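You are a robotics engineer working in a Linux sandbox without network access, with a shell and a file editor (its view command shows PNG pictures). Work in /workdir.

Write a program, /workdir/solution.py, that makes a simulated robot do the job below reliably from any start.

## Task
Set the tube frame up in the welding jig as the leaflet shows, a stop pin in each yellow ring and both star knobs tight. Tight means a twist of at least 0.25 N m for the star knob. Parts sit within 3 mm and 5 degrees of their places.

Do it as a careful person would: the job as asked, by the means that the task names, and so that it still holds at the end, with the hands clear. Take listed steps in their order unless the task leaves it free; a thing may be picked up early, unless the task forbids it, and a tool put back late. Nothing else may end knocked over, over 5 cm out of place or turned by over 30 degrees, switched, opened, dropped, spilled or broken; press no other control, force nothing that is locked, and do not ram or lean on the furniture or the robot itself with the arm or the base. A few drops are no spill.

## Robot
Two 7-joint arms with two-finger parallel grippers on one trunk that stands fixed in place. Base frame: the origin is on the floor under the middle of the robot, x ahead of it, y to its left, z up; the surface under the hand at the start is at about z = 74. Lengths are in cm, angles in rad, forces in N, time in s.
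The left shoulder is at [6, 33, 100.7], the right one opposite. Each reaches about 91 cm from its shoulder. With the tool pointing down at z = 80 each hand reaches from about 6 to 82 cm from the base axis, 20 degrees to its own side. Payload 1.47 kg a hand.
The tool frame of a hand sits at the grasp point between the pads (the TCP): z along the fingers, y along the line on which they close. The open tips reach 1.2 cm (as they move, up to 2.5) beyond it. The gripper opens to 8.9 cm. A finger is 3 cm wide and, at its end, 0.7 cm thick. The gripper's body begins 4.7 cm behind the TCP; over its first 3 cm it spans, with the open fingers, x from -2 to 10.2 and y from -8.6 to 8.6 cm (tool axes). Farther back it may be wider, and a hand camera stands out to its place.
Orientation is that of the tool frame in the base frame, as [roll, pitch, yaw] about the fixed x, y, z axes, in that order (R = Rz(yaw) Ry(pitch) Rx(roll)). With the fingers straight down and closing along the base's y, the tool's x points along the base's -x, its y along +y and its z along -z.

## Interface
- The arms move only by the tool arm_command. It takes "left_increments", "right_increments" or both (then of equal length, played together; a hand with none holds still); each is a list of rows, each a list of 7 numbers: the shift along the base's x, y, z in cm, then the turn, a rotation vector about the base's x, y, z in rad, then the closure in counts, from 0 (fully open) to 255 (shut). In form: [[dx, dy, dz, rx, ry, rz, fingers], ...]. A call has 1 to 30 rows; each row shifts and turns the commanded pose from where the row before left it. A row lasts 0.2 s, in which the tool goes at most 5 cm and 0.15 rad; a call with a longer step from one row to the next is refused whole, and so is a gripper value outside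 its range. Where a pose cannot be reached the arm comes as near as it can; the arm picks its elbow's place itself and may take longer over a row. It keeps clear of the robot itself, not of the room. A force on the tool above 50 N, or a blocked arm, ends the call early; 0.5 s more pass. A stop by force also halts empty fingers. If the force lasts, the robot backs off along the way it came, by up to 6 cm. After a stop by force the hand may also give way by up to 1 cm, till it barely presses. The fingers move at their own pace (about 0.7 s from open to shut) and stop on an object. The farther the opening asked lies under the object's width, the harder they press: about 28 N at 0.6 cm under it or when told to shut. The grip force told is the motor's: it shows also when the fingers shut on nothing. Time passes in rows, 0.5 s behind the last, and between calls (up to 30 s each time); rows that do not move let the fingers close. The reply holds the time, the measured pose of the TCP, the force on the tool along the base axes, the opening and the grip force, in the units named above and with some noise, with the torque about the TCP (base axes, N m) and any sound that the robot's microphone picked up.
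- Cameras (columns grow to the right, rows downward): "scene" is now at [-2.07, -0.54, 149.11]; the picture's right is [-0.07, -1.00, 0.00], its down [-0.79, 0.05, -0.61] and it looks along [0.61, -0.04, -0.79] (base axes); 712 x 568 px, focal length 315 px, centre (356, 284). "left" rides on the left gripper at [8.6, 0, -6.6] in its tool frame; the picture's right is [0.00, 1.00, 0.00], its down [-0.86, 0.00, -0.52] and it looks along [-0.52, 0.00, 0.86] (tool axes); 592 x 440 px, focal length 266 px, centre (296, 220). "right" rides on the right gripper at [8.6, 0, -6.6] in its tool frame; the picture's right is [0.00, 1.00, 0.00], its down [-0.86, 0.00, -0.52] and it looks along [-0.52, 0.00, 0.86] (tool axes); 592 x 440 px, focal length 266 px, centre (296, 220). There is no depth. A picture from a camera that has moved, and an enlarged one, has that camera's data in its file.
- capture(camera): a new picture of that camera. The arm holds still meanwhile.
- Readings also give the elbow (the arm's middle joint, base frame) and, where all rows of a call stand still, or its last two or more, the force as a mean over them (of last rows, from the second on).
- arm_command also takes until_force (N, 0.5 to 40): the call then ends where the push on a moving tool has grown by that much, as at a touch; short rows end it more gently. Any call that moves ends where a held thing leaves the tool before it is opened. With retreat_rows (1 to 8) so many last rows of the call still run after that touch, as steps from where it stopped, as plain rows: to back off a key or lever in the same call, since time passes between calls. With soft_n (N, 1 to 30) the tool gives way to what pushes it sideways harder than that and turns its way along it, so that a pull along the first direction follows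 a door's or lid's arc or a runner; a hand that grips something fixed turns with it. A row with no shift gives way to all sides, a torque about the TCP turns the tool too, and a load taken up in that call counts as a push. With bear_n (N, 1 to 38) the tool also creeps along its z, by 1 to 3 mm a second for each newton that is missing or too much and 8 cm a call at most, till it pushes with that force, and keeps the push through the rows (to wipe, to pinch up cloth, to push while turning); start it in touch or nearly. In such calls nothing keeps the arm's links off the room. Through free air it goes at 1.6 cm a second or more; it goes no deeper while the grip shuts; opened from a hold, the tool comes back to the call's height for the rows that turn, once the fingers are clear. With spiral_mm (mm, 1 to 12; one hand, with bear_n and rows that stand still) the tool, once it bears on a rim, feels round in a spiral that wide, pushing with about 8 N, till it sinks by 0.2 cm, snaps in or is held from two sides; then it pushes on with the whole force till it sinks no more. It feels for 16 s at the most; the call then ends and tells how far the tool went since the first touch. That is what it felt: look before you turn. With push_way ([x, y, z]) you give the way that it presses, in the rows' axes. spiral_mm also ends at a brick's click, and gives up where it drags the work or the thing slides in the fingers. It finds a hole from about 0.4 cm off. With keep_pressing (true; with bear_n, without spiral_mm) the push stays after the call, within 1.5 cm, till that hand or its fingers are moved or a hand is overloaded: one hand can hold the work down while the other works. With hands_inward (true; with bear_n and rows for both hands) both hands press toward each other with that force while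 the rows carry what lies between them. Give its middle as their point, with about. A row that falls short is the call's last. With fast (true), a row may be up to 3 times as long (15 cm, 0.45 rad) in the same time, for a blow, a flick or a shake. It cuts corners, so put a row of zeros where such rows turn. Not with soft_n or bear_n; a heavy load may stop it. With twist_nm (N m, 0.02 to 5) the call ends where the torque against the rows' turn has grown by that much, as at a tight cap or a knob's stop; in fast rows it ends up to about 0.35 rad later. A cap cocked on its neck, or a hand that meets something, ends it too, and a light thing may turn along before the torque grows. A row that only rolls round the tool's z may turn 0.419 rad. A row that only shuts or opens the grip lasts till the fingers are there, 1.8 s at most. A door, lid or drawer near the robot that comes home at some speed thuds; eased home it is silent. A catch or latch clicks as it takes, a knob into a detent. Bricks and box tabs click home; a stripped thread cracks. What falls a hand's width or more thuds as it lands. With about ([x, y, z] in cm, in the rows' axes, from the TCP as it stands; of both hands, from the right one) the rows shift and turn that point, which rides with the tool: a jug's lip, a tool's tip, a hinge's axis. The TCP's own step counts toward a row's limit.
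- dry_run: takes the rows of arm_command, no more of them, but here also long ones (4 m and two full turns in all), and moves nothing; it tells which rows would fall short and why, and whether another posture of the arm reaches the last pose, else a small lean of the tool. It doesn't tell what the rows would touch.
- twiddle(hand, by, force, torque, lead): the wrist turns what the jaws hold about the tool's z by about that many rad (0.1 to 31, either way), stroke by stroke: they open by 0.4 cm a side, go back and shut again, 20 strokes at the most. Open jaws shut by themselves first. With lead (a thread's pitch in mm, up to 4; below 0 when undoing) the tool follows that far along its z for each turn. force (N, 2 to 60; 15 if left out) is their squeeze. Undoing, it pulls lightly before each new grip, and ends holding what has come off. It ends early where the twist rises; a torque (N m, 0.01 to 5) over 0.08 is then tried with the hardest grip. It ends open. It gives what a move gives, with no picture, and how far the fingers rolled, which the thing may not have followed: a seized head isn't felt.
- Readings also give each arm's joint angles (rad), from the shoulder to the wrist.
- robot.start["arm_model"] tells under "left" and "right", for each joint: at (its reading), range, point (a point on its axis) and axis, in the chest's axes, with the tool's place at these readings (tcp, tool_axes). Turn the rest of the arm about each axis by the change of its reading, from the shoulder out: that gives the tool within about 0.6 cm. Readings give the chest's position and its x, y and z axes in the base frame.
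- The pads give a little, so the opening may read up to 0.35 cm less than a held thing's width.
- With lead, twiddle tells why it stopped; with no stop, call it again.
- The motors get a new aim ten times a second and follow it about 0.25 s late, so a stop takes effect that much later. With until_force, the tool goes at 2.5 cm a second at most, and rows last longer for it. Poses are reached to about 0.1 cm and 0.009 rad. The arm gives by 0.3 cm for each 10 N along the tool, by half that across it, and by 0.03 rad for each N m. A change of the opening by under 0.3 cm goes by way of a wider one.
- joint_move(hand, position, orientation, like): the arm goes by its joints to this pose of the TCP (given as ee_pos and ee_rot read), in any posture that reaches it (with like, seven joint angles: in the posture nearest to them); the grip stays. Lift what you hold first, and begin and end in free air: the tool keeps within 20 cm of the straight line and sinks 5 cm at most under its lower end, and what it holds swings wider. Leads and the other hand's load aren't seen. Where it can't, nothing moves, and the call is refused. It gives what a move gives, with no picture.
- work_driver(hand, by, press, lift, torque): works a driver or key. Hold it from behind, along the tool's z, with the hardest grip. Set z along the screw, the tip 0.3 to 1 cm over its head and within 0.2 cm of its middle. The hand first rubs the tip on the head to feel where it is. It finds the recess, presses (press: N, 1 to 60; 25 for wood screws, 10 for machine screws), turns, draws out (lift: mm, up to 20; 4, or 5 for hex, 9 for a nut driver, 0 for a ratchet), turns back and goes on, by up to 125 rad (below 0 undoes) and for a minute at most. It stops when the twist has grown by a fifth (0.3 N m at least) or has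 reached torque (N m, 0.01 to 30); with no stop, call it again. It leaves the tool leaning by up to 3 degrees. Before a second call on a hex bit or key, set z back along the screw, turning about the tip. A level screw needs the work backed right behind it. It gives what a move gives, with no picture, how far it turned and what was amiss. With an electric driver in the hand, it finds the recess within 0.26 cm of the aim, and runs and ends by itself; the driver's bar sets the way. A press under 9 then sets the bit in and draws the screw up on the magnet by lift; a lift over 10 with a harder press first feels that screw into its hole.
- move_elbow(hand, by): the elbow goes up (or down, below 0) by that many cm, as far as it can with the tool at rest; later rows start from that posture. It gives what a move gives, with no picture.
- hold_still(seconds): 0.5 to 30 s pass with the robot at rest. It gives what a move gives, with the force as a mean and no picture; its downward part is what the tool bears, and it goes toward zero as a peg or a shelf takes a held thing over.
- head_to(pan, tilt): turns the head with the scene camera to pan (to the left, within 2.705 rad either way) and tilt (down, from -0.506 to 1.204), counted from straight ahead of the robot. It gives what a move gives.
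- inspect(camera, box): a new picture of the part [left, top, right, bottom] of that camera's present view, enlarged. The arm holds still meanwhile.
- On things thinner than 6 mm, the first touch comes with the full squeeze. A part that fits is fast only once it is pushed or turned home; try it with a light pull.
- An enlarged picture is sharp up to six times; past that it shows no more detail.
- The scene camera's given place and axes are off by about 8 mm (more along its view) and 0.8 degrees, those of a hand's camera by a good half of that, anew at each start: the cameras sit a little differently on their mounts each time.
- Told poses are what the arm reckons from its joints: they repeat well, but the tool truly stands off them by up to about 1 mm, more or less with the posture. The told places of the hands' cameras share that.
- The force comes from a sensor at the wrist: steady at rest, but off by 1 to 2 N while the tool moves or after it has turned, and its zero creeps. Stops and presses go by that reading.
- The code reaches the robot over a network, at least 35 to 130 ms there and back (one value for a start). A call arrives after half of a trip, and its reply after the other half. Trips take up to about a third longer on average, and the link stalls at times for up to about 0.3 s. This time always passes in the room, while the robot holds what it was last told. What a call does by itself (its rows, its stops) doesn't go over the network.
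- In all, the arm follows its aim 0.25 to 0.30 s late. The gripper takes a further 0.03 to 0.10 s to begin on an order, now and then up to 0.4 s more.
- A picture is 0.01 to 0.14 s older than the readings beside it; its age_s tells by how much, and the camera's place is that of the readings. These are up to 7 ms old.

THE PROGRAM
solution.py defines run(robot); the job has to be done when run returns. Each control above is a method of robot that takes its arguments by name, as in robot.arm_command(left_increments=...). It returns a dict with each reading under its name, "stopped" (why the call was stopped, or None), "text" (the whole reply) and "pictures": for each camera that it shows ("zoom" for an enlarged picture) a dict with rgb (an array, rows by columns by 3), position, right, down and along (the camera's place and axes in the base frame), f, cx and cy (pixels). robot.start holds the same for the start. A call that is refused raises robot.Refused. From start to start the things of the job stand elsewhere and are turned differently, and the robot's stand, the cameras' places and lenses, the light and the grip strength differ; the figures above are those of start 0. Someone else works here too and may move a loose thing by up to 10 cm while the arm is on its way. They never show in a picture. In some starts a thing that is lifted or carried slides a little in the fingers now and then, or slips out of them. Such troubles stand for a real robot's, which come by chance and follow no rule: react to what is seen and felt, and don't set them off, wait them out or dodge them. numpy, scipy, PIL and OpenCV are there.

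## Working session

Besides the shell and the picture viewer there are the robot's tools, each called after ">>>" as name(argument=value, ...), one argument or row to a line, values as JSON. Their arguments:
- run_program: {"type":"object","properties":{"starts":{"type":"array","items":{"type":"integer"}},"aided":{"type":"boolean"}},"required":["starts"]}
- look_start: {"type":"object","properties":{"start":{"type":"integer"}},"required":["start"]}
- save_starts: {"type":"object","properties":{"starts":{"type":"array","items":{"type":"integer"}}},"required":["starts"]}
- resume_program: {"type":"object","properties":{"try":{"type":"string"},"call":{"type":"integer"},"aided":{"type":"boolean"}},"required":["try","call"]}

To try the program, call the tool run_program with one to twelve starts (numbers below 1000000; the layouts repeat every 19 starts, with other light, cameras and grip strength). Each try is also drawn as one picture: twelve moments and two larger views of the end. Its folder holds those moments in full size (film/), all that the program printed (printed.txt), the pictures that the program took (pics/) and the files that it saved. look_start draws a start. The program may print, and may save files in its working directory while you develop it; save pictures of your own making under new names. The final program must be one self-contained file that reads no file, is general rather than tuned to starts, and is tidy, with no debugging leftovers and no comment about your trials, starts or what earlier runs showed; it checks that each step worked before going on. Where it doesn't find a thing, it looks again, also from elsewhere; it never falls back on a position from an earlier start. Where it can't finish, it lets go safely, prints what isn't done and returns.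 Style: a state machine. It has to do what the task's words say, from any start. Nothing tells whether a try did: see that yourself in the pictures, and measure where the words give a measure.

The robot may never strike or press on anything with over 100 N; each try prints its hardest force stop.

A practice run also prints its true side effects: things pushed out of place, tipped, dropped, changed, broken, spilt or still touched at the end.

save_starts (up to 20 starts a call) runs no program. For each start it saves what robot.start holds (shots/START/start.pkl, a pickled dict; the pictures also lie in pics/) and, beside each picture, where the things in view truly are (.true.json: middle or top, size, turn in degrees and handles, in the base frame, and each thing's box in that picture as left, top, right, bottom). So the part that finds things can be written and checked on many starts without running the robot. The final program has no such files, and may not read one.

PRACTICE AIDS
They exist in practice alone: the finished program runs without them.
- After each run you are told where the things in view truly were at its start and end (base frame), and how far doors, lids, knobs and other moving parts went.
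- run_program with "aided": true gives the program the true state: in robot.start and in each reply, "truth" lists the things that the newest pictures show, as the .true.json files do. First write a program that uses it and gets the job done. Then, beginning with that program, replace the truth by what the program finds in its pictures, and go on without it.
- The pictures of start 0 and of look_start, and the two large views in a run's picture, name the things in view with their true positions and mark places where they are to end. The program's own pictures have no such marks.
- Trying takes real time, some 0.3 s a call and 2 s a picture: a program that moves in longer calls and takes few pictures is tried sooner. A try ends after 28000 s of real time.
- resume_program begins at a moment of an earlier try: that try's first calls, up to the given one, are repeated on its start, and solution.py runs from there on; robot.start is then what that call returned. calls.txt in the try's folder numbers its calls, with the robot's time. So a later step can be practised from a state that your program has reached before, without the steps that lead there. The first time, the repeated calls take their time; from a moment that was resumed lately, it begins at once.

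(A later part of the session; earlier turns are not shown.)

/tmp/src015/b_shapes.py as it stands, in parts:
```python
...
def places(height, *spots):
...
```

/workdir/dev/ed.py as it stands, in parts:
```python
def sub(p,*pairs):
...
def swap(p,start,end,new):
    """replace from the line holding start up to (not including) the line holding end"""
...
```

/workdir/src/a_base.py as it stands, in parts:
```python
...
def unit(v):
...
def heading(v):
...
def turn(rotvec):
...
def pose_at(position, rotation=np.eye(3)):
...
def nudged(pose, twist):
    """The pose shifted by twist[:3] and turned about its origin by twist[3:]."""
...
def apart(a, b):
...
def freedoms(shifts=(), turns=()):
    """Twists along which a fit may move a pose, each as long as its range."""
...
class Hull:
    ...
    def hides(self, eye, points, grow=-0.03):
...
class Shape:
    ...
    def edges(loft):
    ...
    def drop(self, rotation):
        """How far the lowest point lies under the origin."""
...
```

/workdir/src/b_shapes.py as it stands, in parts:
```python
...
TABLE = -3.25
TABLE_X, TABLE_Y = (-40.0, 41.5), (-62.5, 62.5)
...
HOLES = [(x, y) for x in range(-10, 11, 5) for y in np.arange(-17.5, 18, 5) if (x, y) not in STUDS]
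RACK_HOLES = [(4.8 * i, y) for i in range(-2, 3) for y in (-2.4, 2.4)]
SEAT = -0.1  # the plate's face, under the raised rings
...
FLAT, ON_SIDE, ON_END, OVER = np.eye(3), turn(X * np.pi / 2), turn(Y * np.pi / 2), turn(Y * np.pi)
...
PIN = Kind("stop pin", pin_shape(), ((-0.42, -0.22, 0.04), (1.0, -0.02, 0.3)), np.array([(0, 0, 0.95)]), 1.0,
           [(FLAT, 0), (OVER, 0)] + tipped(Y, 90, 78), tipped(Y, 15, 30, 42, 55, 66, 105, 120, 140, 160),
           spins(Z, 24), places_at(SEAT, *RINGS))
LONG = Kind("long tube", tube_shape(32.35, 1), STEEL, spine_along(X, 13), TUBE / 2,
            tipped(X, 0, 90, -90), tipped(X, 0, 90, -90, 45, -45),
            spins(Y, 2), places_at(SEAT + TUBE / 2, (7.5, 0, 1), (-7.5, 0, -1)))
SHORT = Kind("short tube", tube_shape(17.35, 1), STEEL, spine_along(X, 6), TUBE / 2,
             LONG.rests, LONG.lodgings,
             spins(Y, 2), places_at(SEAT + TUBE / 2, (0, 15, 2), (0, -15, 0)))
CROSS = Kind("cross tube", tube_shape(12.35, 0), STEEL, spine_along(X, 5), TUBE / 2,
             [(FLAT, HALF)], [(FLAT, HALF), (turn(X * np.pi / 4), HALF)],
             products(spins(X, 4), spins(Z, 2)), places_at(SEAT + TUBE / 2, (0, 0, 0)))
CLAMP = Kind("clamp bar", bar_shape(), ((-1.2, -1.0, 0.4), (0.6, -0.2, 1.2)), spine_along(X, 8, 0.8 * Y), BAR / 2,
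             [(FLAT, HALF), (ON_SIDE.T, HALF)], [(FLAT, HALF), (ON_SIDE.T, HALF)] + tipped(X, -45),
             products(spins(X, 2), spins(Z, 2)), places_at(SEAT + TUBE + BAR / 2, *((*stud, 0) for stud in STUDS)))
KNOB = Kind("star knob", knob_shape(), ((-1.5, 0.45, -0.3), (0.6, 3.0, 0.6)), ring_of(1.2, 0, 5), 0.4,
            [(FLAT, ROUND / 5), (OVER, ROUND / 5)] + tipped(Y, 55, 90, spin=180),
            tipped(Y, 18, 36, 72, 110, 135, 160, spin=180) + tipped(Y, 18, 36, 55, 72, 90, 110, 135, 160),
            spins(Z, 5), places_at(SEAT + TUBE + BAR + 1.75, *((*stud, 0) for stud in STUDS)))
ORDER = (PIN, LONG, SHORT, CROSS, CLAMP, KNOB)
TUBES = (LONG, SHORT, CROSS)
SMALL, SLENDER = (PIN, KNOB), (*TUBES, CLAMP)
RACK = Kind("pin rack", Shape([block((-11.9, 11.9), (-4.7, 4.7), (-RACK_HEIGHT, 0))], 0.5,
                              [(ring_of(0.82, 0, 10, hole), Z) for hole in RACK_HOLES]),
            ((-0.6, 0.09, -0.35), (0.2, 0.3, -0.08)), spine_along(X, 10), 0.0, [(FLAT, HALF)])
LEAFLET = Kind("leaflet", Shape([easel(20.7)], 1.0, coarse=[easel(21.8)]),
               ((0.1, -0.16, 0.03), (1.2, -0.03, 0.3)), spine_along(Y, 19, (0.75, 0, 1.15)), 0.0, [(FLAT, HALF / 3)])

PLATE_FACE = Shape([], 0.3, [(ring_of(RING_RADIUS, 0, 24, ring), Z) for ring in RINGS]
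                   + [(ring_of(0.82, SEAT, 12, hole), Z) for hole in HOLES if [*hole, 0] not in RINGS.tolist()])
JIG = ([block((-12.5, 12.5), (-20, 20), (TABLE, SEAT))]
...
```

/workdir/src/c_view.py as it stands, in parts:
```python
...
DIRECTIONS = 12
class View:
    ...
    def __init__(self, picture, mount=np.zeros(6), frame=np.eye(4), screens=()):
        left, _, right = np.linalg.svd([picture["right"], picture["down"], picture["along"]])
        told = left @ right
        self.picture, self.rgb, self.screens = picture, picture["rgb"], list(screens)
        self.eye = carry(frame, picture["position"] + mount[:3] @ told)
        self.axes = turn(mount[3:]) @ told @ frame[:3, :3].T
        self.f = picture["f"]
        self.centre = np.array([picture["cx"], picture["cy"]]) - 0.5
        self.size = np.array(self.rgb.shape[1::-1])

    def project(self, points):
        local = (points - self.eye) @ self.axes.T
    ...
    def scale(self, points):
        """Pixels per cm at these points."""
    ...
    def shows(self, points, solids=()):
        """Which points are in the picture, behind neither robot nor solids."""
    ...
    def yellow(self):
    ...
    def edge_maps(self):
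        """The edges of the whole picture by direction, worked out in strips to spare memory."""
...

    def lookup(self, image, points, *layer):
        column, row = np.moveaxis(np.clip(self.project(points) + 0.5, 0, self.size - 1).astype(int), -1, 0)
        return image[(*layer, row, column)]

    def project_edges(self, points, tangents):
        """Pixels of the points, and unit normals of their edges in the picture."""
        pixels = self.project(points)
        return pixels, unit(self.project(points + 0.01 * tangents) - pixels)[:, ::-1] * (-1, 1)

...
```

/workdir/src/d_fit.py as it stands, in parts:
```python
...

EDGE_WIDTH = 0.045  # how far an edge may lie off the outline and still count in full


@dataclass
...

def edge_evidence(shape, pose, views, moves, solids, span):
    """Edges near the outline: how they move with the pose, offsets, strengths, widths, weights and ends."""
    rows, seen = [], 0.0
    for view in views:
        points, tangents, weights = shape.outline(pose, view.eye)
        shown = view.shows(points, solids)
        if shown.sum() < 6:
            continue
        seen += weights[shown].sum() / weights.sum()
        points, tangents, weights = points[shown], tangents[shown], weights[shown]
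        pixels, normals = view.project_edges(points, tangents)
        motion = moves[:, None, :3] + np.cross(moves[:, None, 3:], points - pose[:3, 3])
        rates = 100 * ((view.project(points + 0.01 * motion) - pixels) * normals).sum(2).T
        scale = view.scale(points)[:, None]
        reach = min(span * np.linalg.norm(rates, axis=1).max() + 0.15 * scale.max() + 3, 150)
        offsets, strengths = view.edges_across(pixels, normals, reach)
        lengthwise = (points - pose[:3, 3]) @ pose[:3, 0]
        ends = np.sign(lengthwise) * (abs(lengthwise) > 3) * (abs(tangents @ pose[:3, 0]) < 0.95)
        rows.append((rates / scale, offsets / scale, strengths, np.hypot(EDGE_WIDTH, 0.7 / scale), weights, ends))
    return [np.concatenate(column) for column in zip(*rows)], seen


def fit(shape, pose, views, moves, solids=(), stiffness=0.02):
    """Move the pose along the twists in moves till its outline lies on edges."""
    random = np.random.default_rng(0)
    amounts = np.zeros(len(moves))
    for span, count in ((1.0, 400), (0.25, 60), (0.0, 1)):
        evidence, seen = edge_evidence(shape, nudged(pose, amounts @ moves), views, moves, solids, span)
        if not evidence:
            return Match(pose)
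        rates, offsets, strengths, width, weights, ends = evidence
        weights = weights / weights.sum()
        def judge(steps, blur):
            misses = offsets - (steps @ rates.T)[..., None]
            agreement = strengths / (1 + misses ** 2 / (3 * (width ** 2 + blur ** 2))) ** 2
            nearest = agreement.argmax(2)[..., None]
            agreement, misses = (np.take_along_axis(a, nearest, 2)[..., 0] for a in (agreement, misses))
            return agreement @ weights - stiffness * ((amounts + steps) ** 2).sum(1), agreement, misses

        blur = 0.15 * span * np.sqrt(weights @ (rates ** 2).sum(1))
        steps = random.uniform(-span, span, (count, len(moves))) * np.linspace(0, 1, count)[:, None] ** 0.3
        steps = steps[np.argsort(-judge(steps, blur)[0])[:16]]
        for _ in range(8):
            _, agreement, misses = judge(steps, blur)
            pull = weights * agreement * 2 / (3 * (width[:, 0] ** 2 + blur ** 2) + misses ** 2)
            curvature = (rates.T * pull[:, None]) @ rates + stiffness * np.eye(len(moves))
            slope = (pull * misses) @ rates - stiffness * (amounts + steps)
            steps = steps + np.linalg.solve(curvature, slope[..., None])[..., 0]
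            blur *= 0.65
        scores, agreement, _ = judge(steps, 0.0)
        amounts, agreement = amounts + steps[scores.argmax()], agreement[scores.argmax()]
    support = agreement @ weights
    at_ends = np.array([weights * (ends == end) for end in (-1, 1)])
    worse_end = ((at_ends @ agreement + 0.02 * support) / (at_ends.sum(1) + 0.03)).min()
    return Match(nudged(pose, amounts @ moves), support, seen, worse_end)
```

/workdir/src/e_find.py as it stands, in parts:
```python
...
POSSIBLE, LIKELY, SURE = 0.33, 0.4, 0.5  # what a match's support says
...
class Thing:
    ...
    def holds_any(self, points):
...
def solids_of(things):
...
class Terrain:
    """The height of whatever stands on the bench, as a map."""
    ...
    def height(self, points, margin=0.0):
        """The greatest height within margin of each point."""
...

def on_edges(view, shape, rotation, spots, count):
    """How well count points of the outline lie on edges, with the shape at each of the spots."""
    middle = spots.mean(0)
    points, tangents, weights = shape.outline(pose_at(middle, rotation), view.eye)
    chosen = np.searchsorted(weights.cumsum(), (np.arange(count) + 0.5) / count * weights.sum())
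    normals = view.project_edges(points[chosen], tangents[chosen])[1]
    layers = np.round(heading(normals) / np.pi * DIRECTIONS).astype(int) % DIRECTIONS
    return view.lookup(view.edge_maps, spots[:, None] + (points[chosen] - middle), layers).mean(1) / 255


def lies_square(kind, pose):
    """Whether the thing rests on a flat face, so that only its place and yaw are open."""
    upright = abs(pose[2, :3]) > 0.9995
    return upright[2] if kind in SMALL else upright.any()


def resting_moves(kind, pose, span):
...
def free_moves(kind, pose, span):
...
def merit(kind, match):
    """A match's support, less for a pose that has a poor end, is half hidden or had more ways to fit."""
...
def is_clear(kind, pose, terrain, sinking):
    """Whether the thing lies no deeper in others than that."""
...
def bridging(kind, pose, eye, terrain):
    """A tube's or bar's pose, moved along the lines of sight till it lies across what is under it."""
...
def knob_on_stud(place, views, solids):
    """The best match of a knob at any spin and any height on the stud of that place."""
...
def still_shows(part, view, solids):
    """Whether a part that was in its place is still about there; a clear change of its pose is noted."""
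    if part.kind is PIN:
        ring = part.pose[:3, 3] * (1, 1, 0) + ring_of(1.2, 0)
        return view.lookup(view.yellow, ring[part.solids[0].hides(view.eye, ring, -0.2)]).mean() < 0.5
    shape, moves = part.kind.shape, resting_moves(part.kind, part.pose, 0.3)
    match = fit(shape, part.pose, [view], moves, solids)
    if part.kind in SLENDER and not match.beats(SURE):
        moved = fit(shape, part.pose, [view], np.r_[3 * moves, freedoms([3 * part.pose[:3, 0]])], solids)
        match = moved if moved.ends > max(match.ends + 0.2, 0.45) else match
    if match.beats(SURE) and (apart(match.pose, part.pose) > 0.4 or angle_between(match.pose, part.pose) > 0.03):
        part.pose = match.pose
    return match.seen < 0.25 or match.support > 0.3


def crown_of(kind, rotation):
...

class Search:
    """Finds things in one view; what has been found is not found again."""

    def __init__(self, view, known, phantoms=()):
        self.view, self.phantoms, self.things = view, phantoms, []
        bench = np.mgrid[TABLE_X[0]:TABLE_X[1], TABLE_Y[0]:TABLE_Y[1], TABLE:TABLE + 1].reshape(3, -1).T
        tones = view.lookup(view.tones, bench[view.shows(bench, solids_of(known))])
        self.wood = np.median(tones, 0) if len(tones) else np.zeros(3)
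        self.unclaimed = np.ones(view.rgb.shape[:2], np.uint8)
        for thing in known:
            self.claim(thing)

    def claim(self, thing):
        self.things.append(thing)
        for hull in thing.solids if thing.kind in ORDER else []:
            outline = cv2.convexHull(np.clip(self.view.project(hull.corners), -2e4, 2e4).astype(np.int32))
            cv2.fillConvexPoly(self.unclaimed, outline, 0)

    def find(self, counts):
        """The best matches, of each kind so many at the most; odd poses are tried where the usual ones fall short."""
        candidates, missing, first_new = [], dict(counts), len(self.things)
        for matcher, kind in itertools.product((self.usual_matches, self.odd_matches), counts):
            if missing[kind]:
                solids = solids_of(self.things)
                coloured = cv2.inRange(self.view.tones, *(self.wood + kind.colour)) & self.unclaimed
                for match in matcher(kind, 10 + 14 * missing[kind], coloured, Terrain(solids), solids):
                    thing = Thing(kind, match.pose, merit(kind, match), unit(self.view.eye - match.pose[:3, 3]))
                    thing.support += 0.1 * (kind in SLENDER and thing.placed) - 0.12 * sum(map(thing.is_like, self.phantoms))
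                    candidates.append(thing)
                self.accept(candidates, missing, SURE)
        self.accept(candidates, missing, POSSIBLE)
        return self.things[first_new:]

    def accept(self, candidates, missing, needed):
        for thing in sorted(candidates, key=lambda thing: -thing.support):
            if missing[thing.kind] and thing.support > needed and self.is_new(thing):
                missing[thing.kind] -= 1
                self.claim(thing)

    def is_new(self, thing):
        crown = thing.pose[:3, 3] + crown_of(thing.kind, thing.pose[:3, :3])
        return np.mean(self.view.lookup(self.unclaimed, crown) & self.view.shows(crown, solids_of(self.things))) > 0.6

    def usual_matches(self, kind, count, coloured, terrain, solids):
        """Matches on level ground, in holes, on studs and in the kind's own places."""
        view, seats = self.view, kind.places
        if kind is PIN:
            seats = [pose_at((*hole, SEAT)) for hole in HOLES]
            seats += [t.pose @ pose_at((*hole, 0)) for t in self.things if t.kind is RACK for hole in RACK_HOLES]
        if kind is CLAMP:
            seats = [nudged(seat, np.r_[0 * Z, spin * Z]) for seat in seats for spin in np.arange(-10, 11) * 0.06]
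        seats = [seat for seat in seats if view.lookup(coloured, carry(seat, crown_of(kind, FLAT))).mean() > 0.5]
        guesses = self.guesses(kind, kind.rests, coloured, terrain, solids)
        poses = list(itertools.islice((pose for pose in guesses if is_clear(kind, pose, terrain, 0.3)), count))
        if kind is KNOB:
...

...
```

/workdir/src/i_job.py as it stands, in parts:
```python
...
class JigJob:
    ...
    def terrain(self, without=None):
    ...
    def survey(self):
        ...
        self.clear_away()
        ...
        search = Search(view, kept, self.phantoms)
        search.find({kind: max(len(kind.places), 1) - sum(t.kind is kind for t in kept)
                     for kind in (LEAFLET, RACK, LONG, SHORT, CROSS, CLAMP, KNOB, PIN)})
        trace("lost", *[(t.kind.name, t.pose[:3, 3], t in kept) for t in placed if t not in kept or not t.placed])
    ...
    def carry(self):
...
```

View /workdir/pics/m.png

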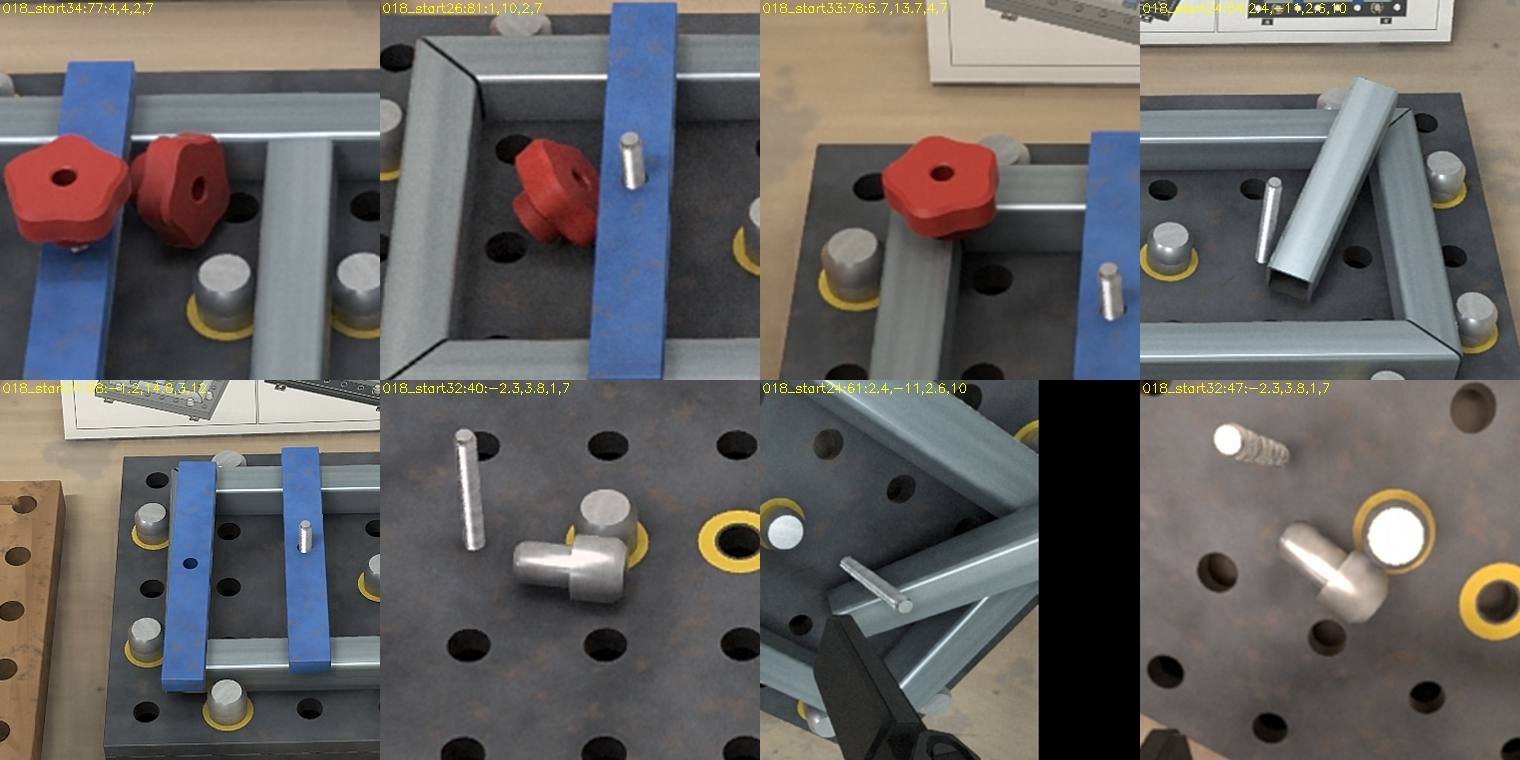

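```bash
cd /workdir && cp -r src /tmp/src_018 && python3 - <<'E'
import sys;sys.path.insert(0,'dev')
from ed import *
swap('e_find.py',"class Search:","    def usual_matches",'''class Search:
    """Finds things in one view; the edges of what has been found count for nothing else."""

    def __init__(self, view, known, phantoms=()):
        self.view, self.phantoms, self.things = view, phantoms, []
        bench = np.mgrid[TABLE_X[0]:TABLE_X[1], TABLE_Y[0]:TABLE_Y[1], TABLE:TABLE + 1].reshape(3, -1).T
        tones = view.lookup(view.tones, bench[view.shows(bench, solids_of(known))])
        self.wood = np.median(tones, 0) if len(tones) else np.zeros(3)
        for thing in known:
            self.claim(thing)

    def claim(self, thing):
        self.things.append(thing)
        for piece in thing.kind.shape.pieces if thing.kind in ORDER else []:
            self.view.explain_outline(carry(thing.pose, piece.corners))

    def find(self, counts):
        """The best matches, of each kind so many at the most; odd poses are tried where the usual ones fall short."""
        candidates, missing, first_new = [], dict(counts), len(self.things)
        for matcher, kind in itertools.product((self.usual_matches, self.odd_matches), counts):
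            if missing[kind]:
                solids = solids_of(self.things)
                coloured = cv2.inRange(self.view.tones, *(self.wood + kind.colour)) // 255
                matches = matcher(kind, 10 + 14 * missing[kind], coloured, Terrain(solids), solids)
                candidates += [self.rated(kind, match) for match in matches]
                self.accept(candidates, missing, SURE)
        self.accept(candidates, missing, POSSIBLE)
        return self.things[first_new:]

    def rated(self, kind, match):
        thing = Thing(kind, match.pose, merit(kind, match) * (match.seen > 0.3), unit(self.view.eye - match.pose[:3, 3]))
        thing.support += 0.1 * (kind in SLENDER and thing.placed) - 0.12 * sum(map(thing.is_like, self.phantoms))
        return thing

    def accept(self, candidates, missing, needed):
        """Claim the best candidates one by one, each rated anew beside those claimed before it."""
        while wanted := [thing for thing in candidates if missing[thing.kind] and thing.support > needed]:
            best = max(wanted, key=lambda thing: thing.support)
            kind, pose, solids = best.kind, best.pose, solids_of(self.things)
            candidates.remove(best)
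            core, crown = carry(pose, 0.5 * kind.shape.points[::5]), pose[:3, 3] + crown_of(kind, pose[:3, :3])
            if not any(t.holds_any(core) for t in self.things) and self.view.shows(crown, solids).mean() > 0.5:
                anew = self.rated(kind, fit(kind.shape, pose, [self.view], resting_moves(kind, pose, 0.2), solids))
                if anew.support > best.support - 0.03:
                    missing[kind] -= 1
                    self.claim(anew)
                else:
                    candidates.append(anew)

''')
sub('c_view.py',("""        self.size = np.array(self.rgb.shape[1::-1])
""","""        self.size = np.array(self.rgb.shape[1::-1])
        self.explained = np.zeros(self.rgb.shape[:2], np.uint8)
"""),
("""    def lookup(self""","""    def explain_outline(self, corners):
        \"\"\"Leave the edges round this convex solid out of all later matches.\"\"\"
        outline = cv2.convexHull(np.clip(self.project(corners).round(), -2e4, 2e4).astype(np.int32))
        width = int(min(0.25 * self.scale(corners.mean(0)) + 4, 12))
        for image, value in [(self.explained, 1)] + [(layer, 0) for layer in self.edge_maps]:
            cv2.polylines(image, [outline], True, value, width)

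    def lookup(self"""))
sub('d_fit.py',("shown = view.shows(points, solids)","shown = view.shows(points, solids) & (view.lookup(view.explained, points) == 0)"))
E
python3 dev/build.py; export OMP_NUM_THREADS=1; python3 dev/t_sv.py 018_start34:77 018_start26:81 018_start33:78 018_start24:54 018_start31:58 018_start32:40 016_start18:70 016_start6:118 016_start15:43 017_start22:23 018_start26:91 | cut -c1-200
```

```text
2180 lines
ATTR? capture 2173
018_start34:77 7s 21 lost []
    star knob [-0.03  7.5   6.21] [ 1.   -0.02  0.  ] [0. 0. 1.] 0.66
    star knob [4.41 4.32 1.69] [ 0.42 -0.43  0.8 ] [-0.43  0.68  0.6 ] 0.56
018_start26:81 11s 21 lost []
    star knob [ 1.02 10.15  1.94] [ 0.24 -0.59 -0.77] [ 0.2  -0.74  0.64] 0.52
018_start33:78 6s 21 lost []
    star knob [ 5.79 13.95  4.17] [0.95 0.31 0.  ] [0. 0. 1.] 0.69
    star knob [-0.02 -7.47  6.19] [1.   0.02 0.  ] [0. 0. 1.] 0.63
018_start24:54 9s 21 lost []
    cross tube [  2.81 -11.05   2.42] [ 0.87 -0.43  0.25] [-0.3  -0.05  0.95] 0.50
018_start31:58 10s 20 lost []
    clamp bar [0.02 7.55 3.  ] [1.   0.01 0.  ] [0. 0. 1.] 0.84
018_start32:40 71s 21 lost []
    stop pin [-2.46  3.68  1.38] [-0.    0.15 -0.99] [-0.01 -0.99 -0.15] 0.49
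016_start18:70 13s 21 lost []
    cross tube [ 1.05 -5.51  2.38] [0.97 0.1  0.22] [-0.22 -0.    0.98] 0.56
016_start6:118 11s 20 lost []
    star knob [ 4.25 -4.46  2.08] [-0.02  0.02 -1.  ] [-0.69  0.72  0.02] 0.49
016_start15:43 25s 21 lost []
    long tube [-4.93 -9.26  2.2 ] [-0.32 -0.95 -0.08] [-0.01 -0.08  1.  ] 0.69
017_start22:23 64s 21 lost []
    stop pin [13.41 32.76 -2.13] [ 0.17  0.   -0.99] [0.99 0.02 0.17] 0.59
    stop pin [-22.93  11.98  -2.03] [ 0.01 -0.01 -1.  ] [-0.7   0.71 -0.01] 0.57
    stop pin [ 9.16 13.14  1.35] [-0.15  0.11 -0.98] [ 0.69 -0.7  -0.18] 0.39
018_start26:91 5s 21 lost [('star knob', array([0.  , 7.5 , 5.35]), False)]
    star knob [-0.02 -7.47  6.2 ] [1.   0.03 0.  ] [0. 0. 1.] 0.66
    star knob [-3.21  4.14  1.79] [-0.02  0.69  0.73] [ 0.02 -0.73  0.69] 0.51
```

View /workdir/pics/m.png

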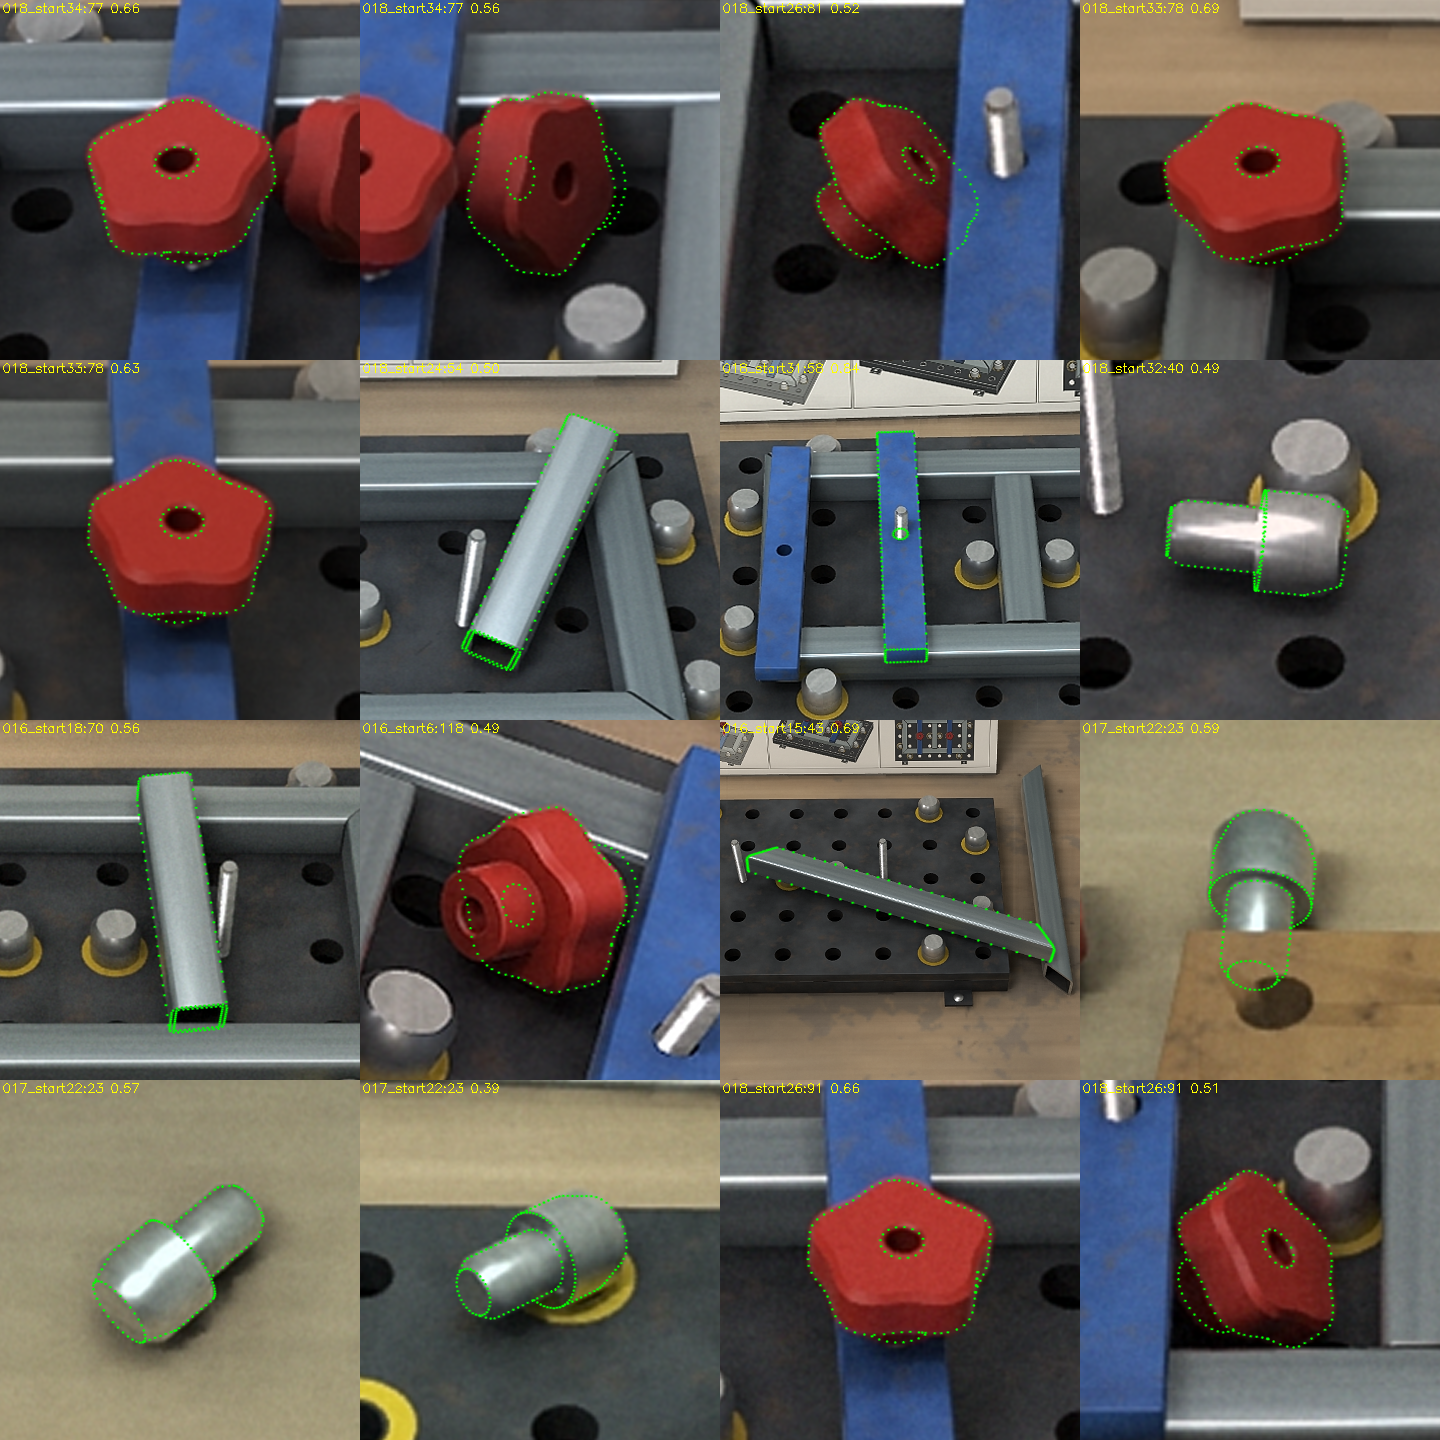

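```bash
cd /workdir && python3 - <<'E'
import sys;sys.path.insert(0,'dev')
from ed import *
sub('c_view.py',("        self.explained = np.zeros(self.rgb.shape[:2], np.uint8)\n",""))
swap('c_view.py',"    def explain_outline","    def project_edges",'''    def cells(self, points):
        """Rows and columns of the points' pixels."""
        pixels = np.clip(self.project(points) + 0.5, 0, self.size - 1).astype(int)
        return pixels[..., 1], pixels[..., 0]

''')
sub('d_fit.py',("        shown = view.shows(points, solids) & (view.lookup(view.explained, points) == 0)\n",
"""        shown = view.shows(points, solids)
        if usable is not None:
            shown &= usable[view.cells(points)] > 0
"""),
("def edge_evidence(shape, pose, views, moves, solids, span):","def edge_evidence(shape, pose, views, moves, solids, usable, span):"),
("""def fit(shape, pose, views, moves, solids=(), stiffness=0.02):
    \"\"\"Move the pose along the twists in moves till its outline lies on edges.\"\"\"""",
"""def fit(shape, pose, views, moves, solids, usable=None):
    \"\"\"Move the pose along the twists in moves till its outline lies on edges; usable masks a single view.\"\"\""""),
("views, moves, solids, span)\n        if not","views, moves, solids, usable, span)\n        if not"),
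("- stiffness * ((amounts","- STIFFNESS * ((amounts"),("+ stiffness * np.eye","+ STIFFNESS * np.eye"),("- stiffness * (amounts","- STIFFNESS * (amounts"),
("still count in full\n","still count in full\nSTIFFNESS = 0.02    # the support that a move through its whole range has to gain\n"))
swap('e_find.py',"def on_edges","def lies_square","")
sub('e_find.py',("view.lookup(view.yellow, ring[part.solids[0].hides(view.eye, ring, -0.2)]).mean()","view.yellow[view.cells(ring[part.solids[0].hides(view.eye, ring, -0.2)])].mean()"))
swap('e_find.py',"class Search:",None,'''class Search:
    """Finds things in one view, anywhere on the bench or round a spot; no edge counts for two things of one colour."""

    def __init__(self, view, known, phantoms=(), spot=None):
        self.view, self.phantoms, self.spot, self.things = view, phantoms, spot, []
        bench = np.mgrid[TABLE_X[0]:TABLE_X[1], TABLE_Y[0]:TABLE_Y[1], TABLE:TABLE + 1].reshape(3, -1).T
        tones = view.tones[view.cells(bench[view.shows(bench, solids_of(known))])]
        self.wood = np.median(tones, 0) if len(tones) else np.zeros(3)
        self.solids = solids_of([])
        steel = np.ones(view.rgb.shape[:2], np.uint8)
        self.usable = {kind: steel if kind in (PIN, *TUBES) else steel.copy() for kind in KINDS}
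        for thing in known:
            self.claim(thing)

    def claim(self, thing):
        self.things.append(thing)
        self.solids += thing.solids
        width = int(min(0.25 * self.view.scale(thing.pose[:3, 3]) + 4, 12))
        for piece in thing.kind.shape.pieces:
            pixels = np.clip(self.view.project(carry(thing.pose, piece.corners)).round(), -2e4, 2e4)
            cv2.polylines(self.usable[thing.kind], [cv2.convexHull(pixels.astype(np.int32))], True, 0, width)

    def find(self, counts):
        """The best matches, of each kind so many at the most; odd poses are tried where the usual ones fall short."""
        candidates, missing, first_new = [], dict(counts), len(self.things)
        for matcher, kind in itertools.product((self.usual_matches, self.odd_matches), counts):
            if missing[kind]:
                coloured = cv2.inRange(self.view.tones, *(self.wood + kind.colour)) // 255
                matches = matcher(kind, 10 + 14 * missing[kind], coloured, Terrain(self.solids))
                candidates += [self.rated(kind, match) for match in matches]
                self.accept(candidates, missing, SURE)
        self.accept(candidates, missing, POSSIBLE)
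        return self.things[first_new:]

    def fitted(self, kind, pose, moves):
        return fit(kind.shape, pose, [self.view], moves, self.solids, self.usable[kind])

    def rated(self, kind, match):
        thing = Thing(kind, match.pose, merit(kind, match) * (match.seen > 0.3), unit(self.view.eye - match.pose[:3, 3]))
        thing.support += 0.1 * (kind in SLENDER and thing.placed) - 0.12 * sum(map(thing.is_like, self.phantoms))
        return thing

    def accept(self, candidates, missing, needed):
        """Claim the best candidates one by one, each rated anew beside those claimed before it."""
        while wanted := [thing for thing in candidates if missing[thing.kind] and thing.support > needed]:
            best = max(wanted, key=lambda thing: thing.support)
            candidates.remove(best)
            kind, pose = best.kind, best.pose
            core, crown = carry(pose, 0.5 * kind.shape.points[::5]), pose[:3, 3] + crown_of(kind, pose[:3, :3])
            if not any(t.holds_any(core) for t in self.things) and self.view.shows(crown, self.solids).mean() > 0.5:
                anew = self.rated(kind, self.fitted(kind, pose, resting_moves(kind, pose, 0.2)))
                if anew.support > best.support - 0.03:
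                    missing[kind] -= 1
                    self.claim(anew)
                else:
                    candidates.append(anew)

    def usual_matches(self, kind, count, coloured, terrain):
        """Matches on level ground, in holes, on studs and in the kind's own places."""
        view, seats = self.view, kind.places
        if kind is PIN:
            seats = [pose_at((*hole, SEAT)) for hole in HOLES]
            seats += [t.pose @ pose_at((*hole, 0)) for t in self.things if t.kind is RACK for hole in RACK_HOLES]
        if kind is CLAMP:
            seats = [nudged(seat, np.r_[0 * Z, spin * Z]) for seat in seats for spin in np.arange(-10, 11) * 0.06]
        seats = [seat for seat in seats if self.is_near(seat[:3, 3])
                 and coloured[view.cells(carry(seat, crown_of(kind, FLAT)))].mean() > 0.5]
        guesses = self.guesses(kind, kind.rests, coloured, terrain)
        poses = list(itertools.islice((pose for pose in guesses if is_clear(kind, pose, terrain, 0.3)), count))
        if kind is KNOB:
            yield from (knob_on_stud(seat, [view], self.solids) for seat in seats)
        for pose in poses + seats:
            yield self.fitted(kind, pose, resting_moves(kind, pose, 0.4))

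    def odd_matches(self, kind, count, coloured, terrain):
        """Matches that lean on other things, stick in holes or lie across them."""
        for pose in itertools.islice(self.guesses(kind, kind.lodgings, coloured, terrain), 3 * count):
            if kind in SLENDER:
                pose = bridging(kind, pose, self.view.eye, terrain)
                loosely = np.r_[free_moves(kind, pose, 0.4), freedoms([2.5 * pose[:3, 0]], [0.35 * pose[:3, 0]])]
                pose = self.fitted(kind, pose, loosely).pose
            if is_clear(kind, pose, terrain, 0.6):
                yield self.fitted(kind, pose, free_moves(kind, pose, 0.4))

    def is_near(self, points):
        return self.spot is None or np.linalg.norm((points - self.spot)[..., :2], axis=-1) < 3.5

    def guesses(self, kind, rests, coloured, terrain):
        """Distinct poses with the kind's colour on top and edges round them, the best first."""
        floor = np.mgrid[TABLE_X[0]:TABLE_X[1] - 5:0.25, TABLE_Y[0]:TABLE_Y[1]:0.25, 0:1].reshape(3, -1).T
        floor[:, 2] = terrain.height(floor)
        floor = floor[(floor[:, 2] < 4) & (terrain.height(floor, 0.5) < floor[:, 2] + 0.5) & self.is_near(floor)]
        nearby = cv2.dilate(coloured, np.ones((25, 25), np.uint8))
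        ranked = []
        for index, (rest, period) in enumerate(rests):
            spots = floor + Z * kind.shape.drop(rest)
            top = Z * crown_of(kind, rest)[:, 2].mean()
            spots = spots[nearby[self.view.cells(spots + top)] > 0]
            spots = spots[self.view.shows(spots + top, self.solids)]
            ranked += [(score, (index, yaw // 1.2), pose)
                       for score, yaw, pose in self.sweep(kind, rest, period, spots, coloured)]
        given = {}
        for _, family, pose in sorted(ranked, key=lambda entry: -entry[0]):
            if all(apart(pose, other) > 1.2 for other in given.setdefault(family, [])):
                given[family].append(pose)
                yield pose

    def sweep(self, kind, rest, period, spots, coloured):
        patches = (spots[:, :2] // 16) @ (1, 100)
        for patch in np.unique(patches):
            near = spots[patches == patch]
            for yaw in np.arange(-period / 2, period / 2 + 1e-6, 0.5 / kind.shape.radius):
                rotation = turn(Z * yaw) @ rest
                crown = crown_of(kind, rotation)
                left = near[coloured[self.view.cells(near + crown[0])] > 0]
                left = left[coloured[self.view.cells(left[:, None] + crown)].mean(1) > 0.7]
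                if len(left):
                    scores = self.on_edges(kind, rotation, left)
                    while scores.max() > 0.3:
                        best = left[scores.argmax()]
                        yield scores.max(), yaw, pose_at(best, rotation)
                        scores[np.linalg.norm(left - best, axis=1) < 1.0] = 0

    def on_edges(self, kind, rotation, spots):
        """How well the outline lies on edges at each spot; only the most promising ones are rated in full."""
        view, middle = self.view, spots.mean(0)
        points, tangents, weights = kind.shape.outline(pose_at(middle, rotation), view.eye)
        layers = np.round(heading(view.project_edges(points, tangents)[1]) / np.pi * DIRECTIONS).astype(int) % DIRECTIONS
        scores = np.zeros(len(spots))
        for keep, count in ((None, 20), (60, 80)):
            kept, scores = np.argsort(-scores)[:keep], np.zeros(len(spots))
            chosen = np.searchsorted(weights.cumsum(), (np.arange(count) + 0.5) / count * weights.sum())
            cells = view.cells(spots[kept, None] + (points[chosen] - middle))
            scores[kept] = (view.edge_maps[(layers[chosen], *cells)] * self.usable[kind][cells]).mean(1) / 255
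        return scores
''')
sub('b_shapes.py',("\nPLATE_FACE = ","KINDS = (LEAFLET, RACK, *SLENDER, KNOB, PIN)\n\nPLATE_FACE = "))
sub('e_find.py',("if not any(t.holds_any(core) for t in self.things) and self.view.shows(crown, self.solids).mean() > 0.5:",
"overlaps = any(t.holds_any(core) for t in self.things if t.kind in ORDER)\n            if not overlaps and self.view.shows(crown, self.solids).mean() > 0.5:"))
sub('i_job.py',("""        search.find({kind: max(len(kind.places), 1) - sum(t.kind is kind for t in kept)
                     for kind in (LEAFLET, RACK, LONG, SHORT, CROSS, CLAMP, KNOB, PIN)})""","""        search.find({kind: max(len(kind.places), 1) - sum(t.kind is kind for t in kept) for kind in KINDS})"""))
E
python3 dev/build.py; export OMP_NUM_THREADS=1; python3 -m cProfile -s tottime dev/t_sv.py 018_start31:58 018_start32:40 | head -22 | cut -c1-160
```

```text
2190 lines
ATTR? capture 2183
018_start31:58 7s 21 lost []
    clamp bar [0.02 7.55 3.  ] [1.   0.01 0.  ] [0. 0. 1.] 0.85
    clamp bar [-1.19 14.8   3.02] [ 1.   -0.03  0.  ] [0. 0. 1.] 0.70
018_start32:40 55s 21 lost []
    stop pin [19.32  1.84 -1.25] [ 0.75  0.   -0.66] [ 0.66 -0.01  0.75] 0.34
         8364937 function calls (8347221 primitive calls) in 63.870 seconds

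   Ordered by: internal time

   ncalls  tottime  percall  cumtime  percall filename:lineno(function)
   168909   10.087    0.000   10.087    0.000 c_view.py:23(project)
    15868    8.063    0.001   29.103    0.002 e_find.py:295(on_edges)
    45745    7.316    0.000   11.464    0.000 a_base.py:136(hides)
   514882    5.661    0.000    5.661    0.000 {method 'reduce' of 'numpy.ufunc' objects}
    19327    3.211    0.000   40.339    0.002 e_find.py:279(sweep)
    14100    2.789    0.000    5.183    0.000 d_fit.py:56(judge)
   153291    2.541    0.000    2.545    0.000 _methods.py:98(_clip)
    17285    1.924    0.000    8.198    0.000 a_base.py:182(outline)
    31020    1.026    0.000    1.616    0.000 _shape_base_impl.py:61(take_along_axis)
   131398    0.988    0.000   13.808    0.000 c_view.py:93(cells)
    57949    0.949    0.000    0.949    0.000 {Rodrigues}
     1473    0.834    0.001    9.387    0.006 c_view.py:48(shows)
```

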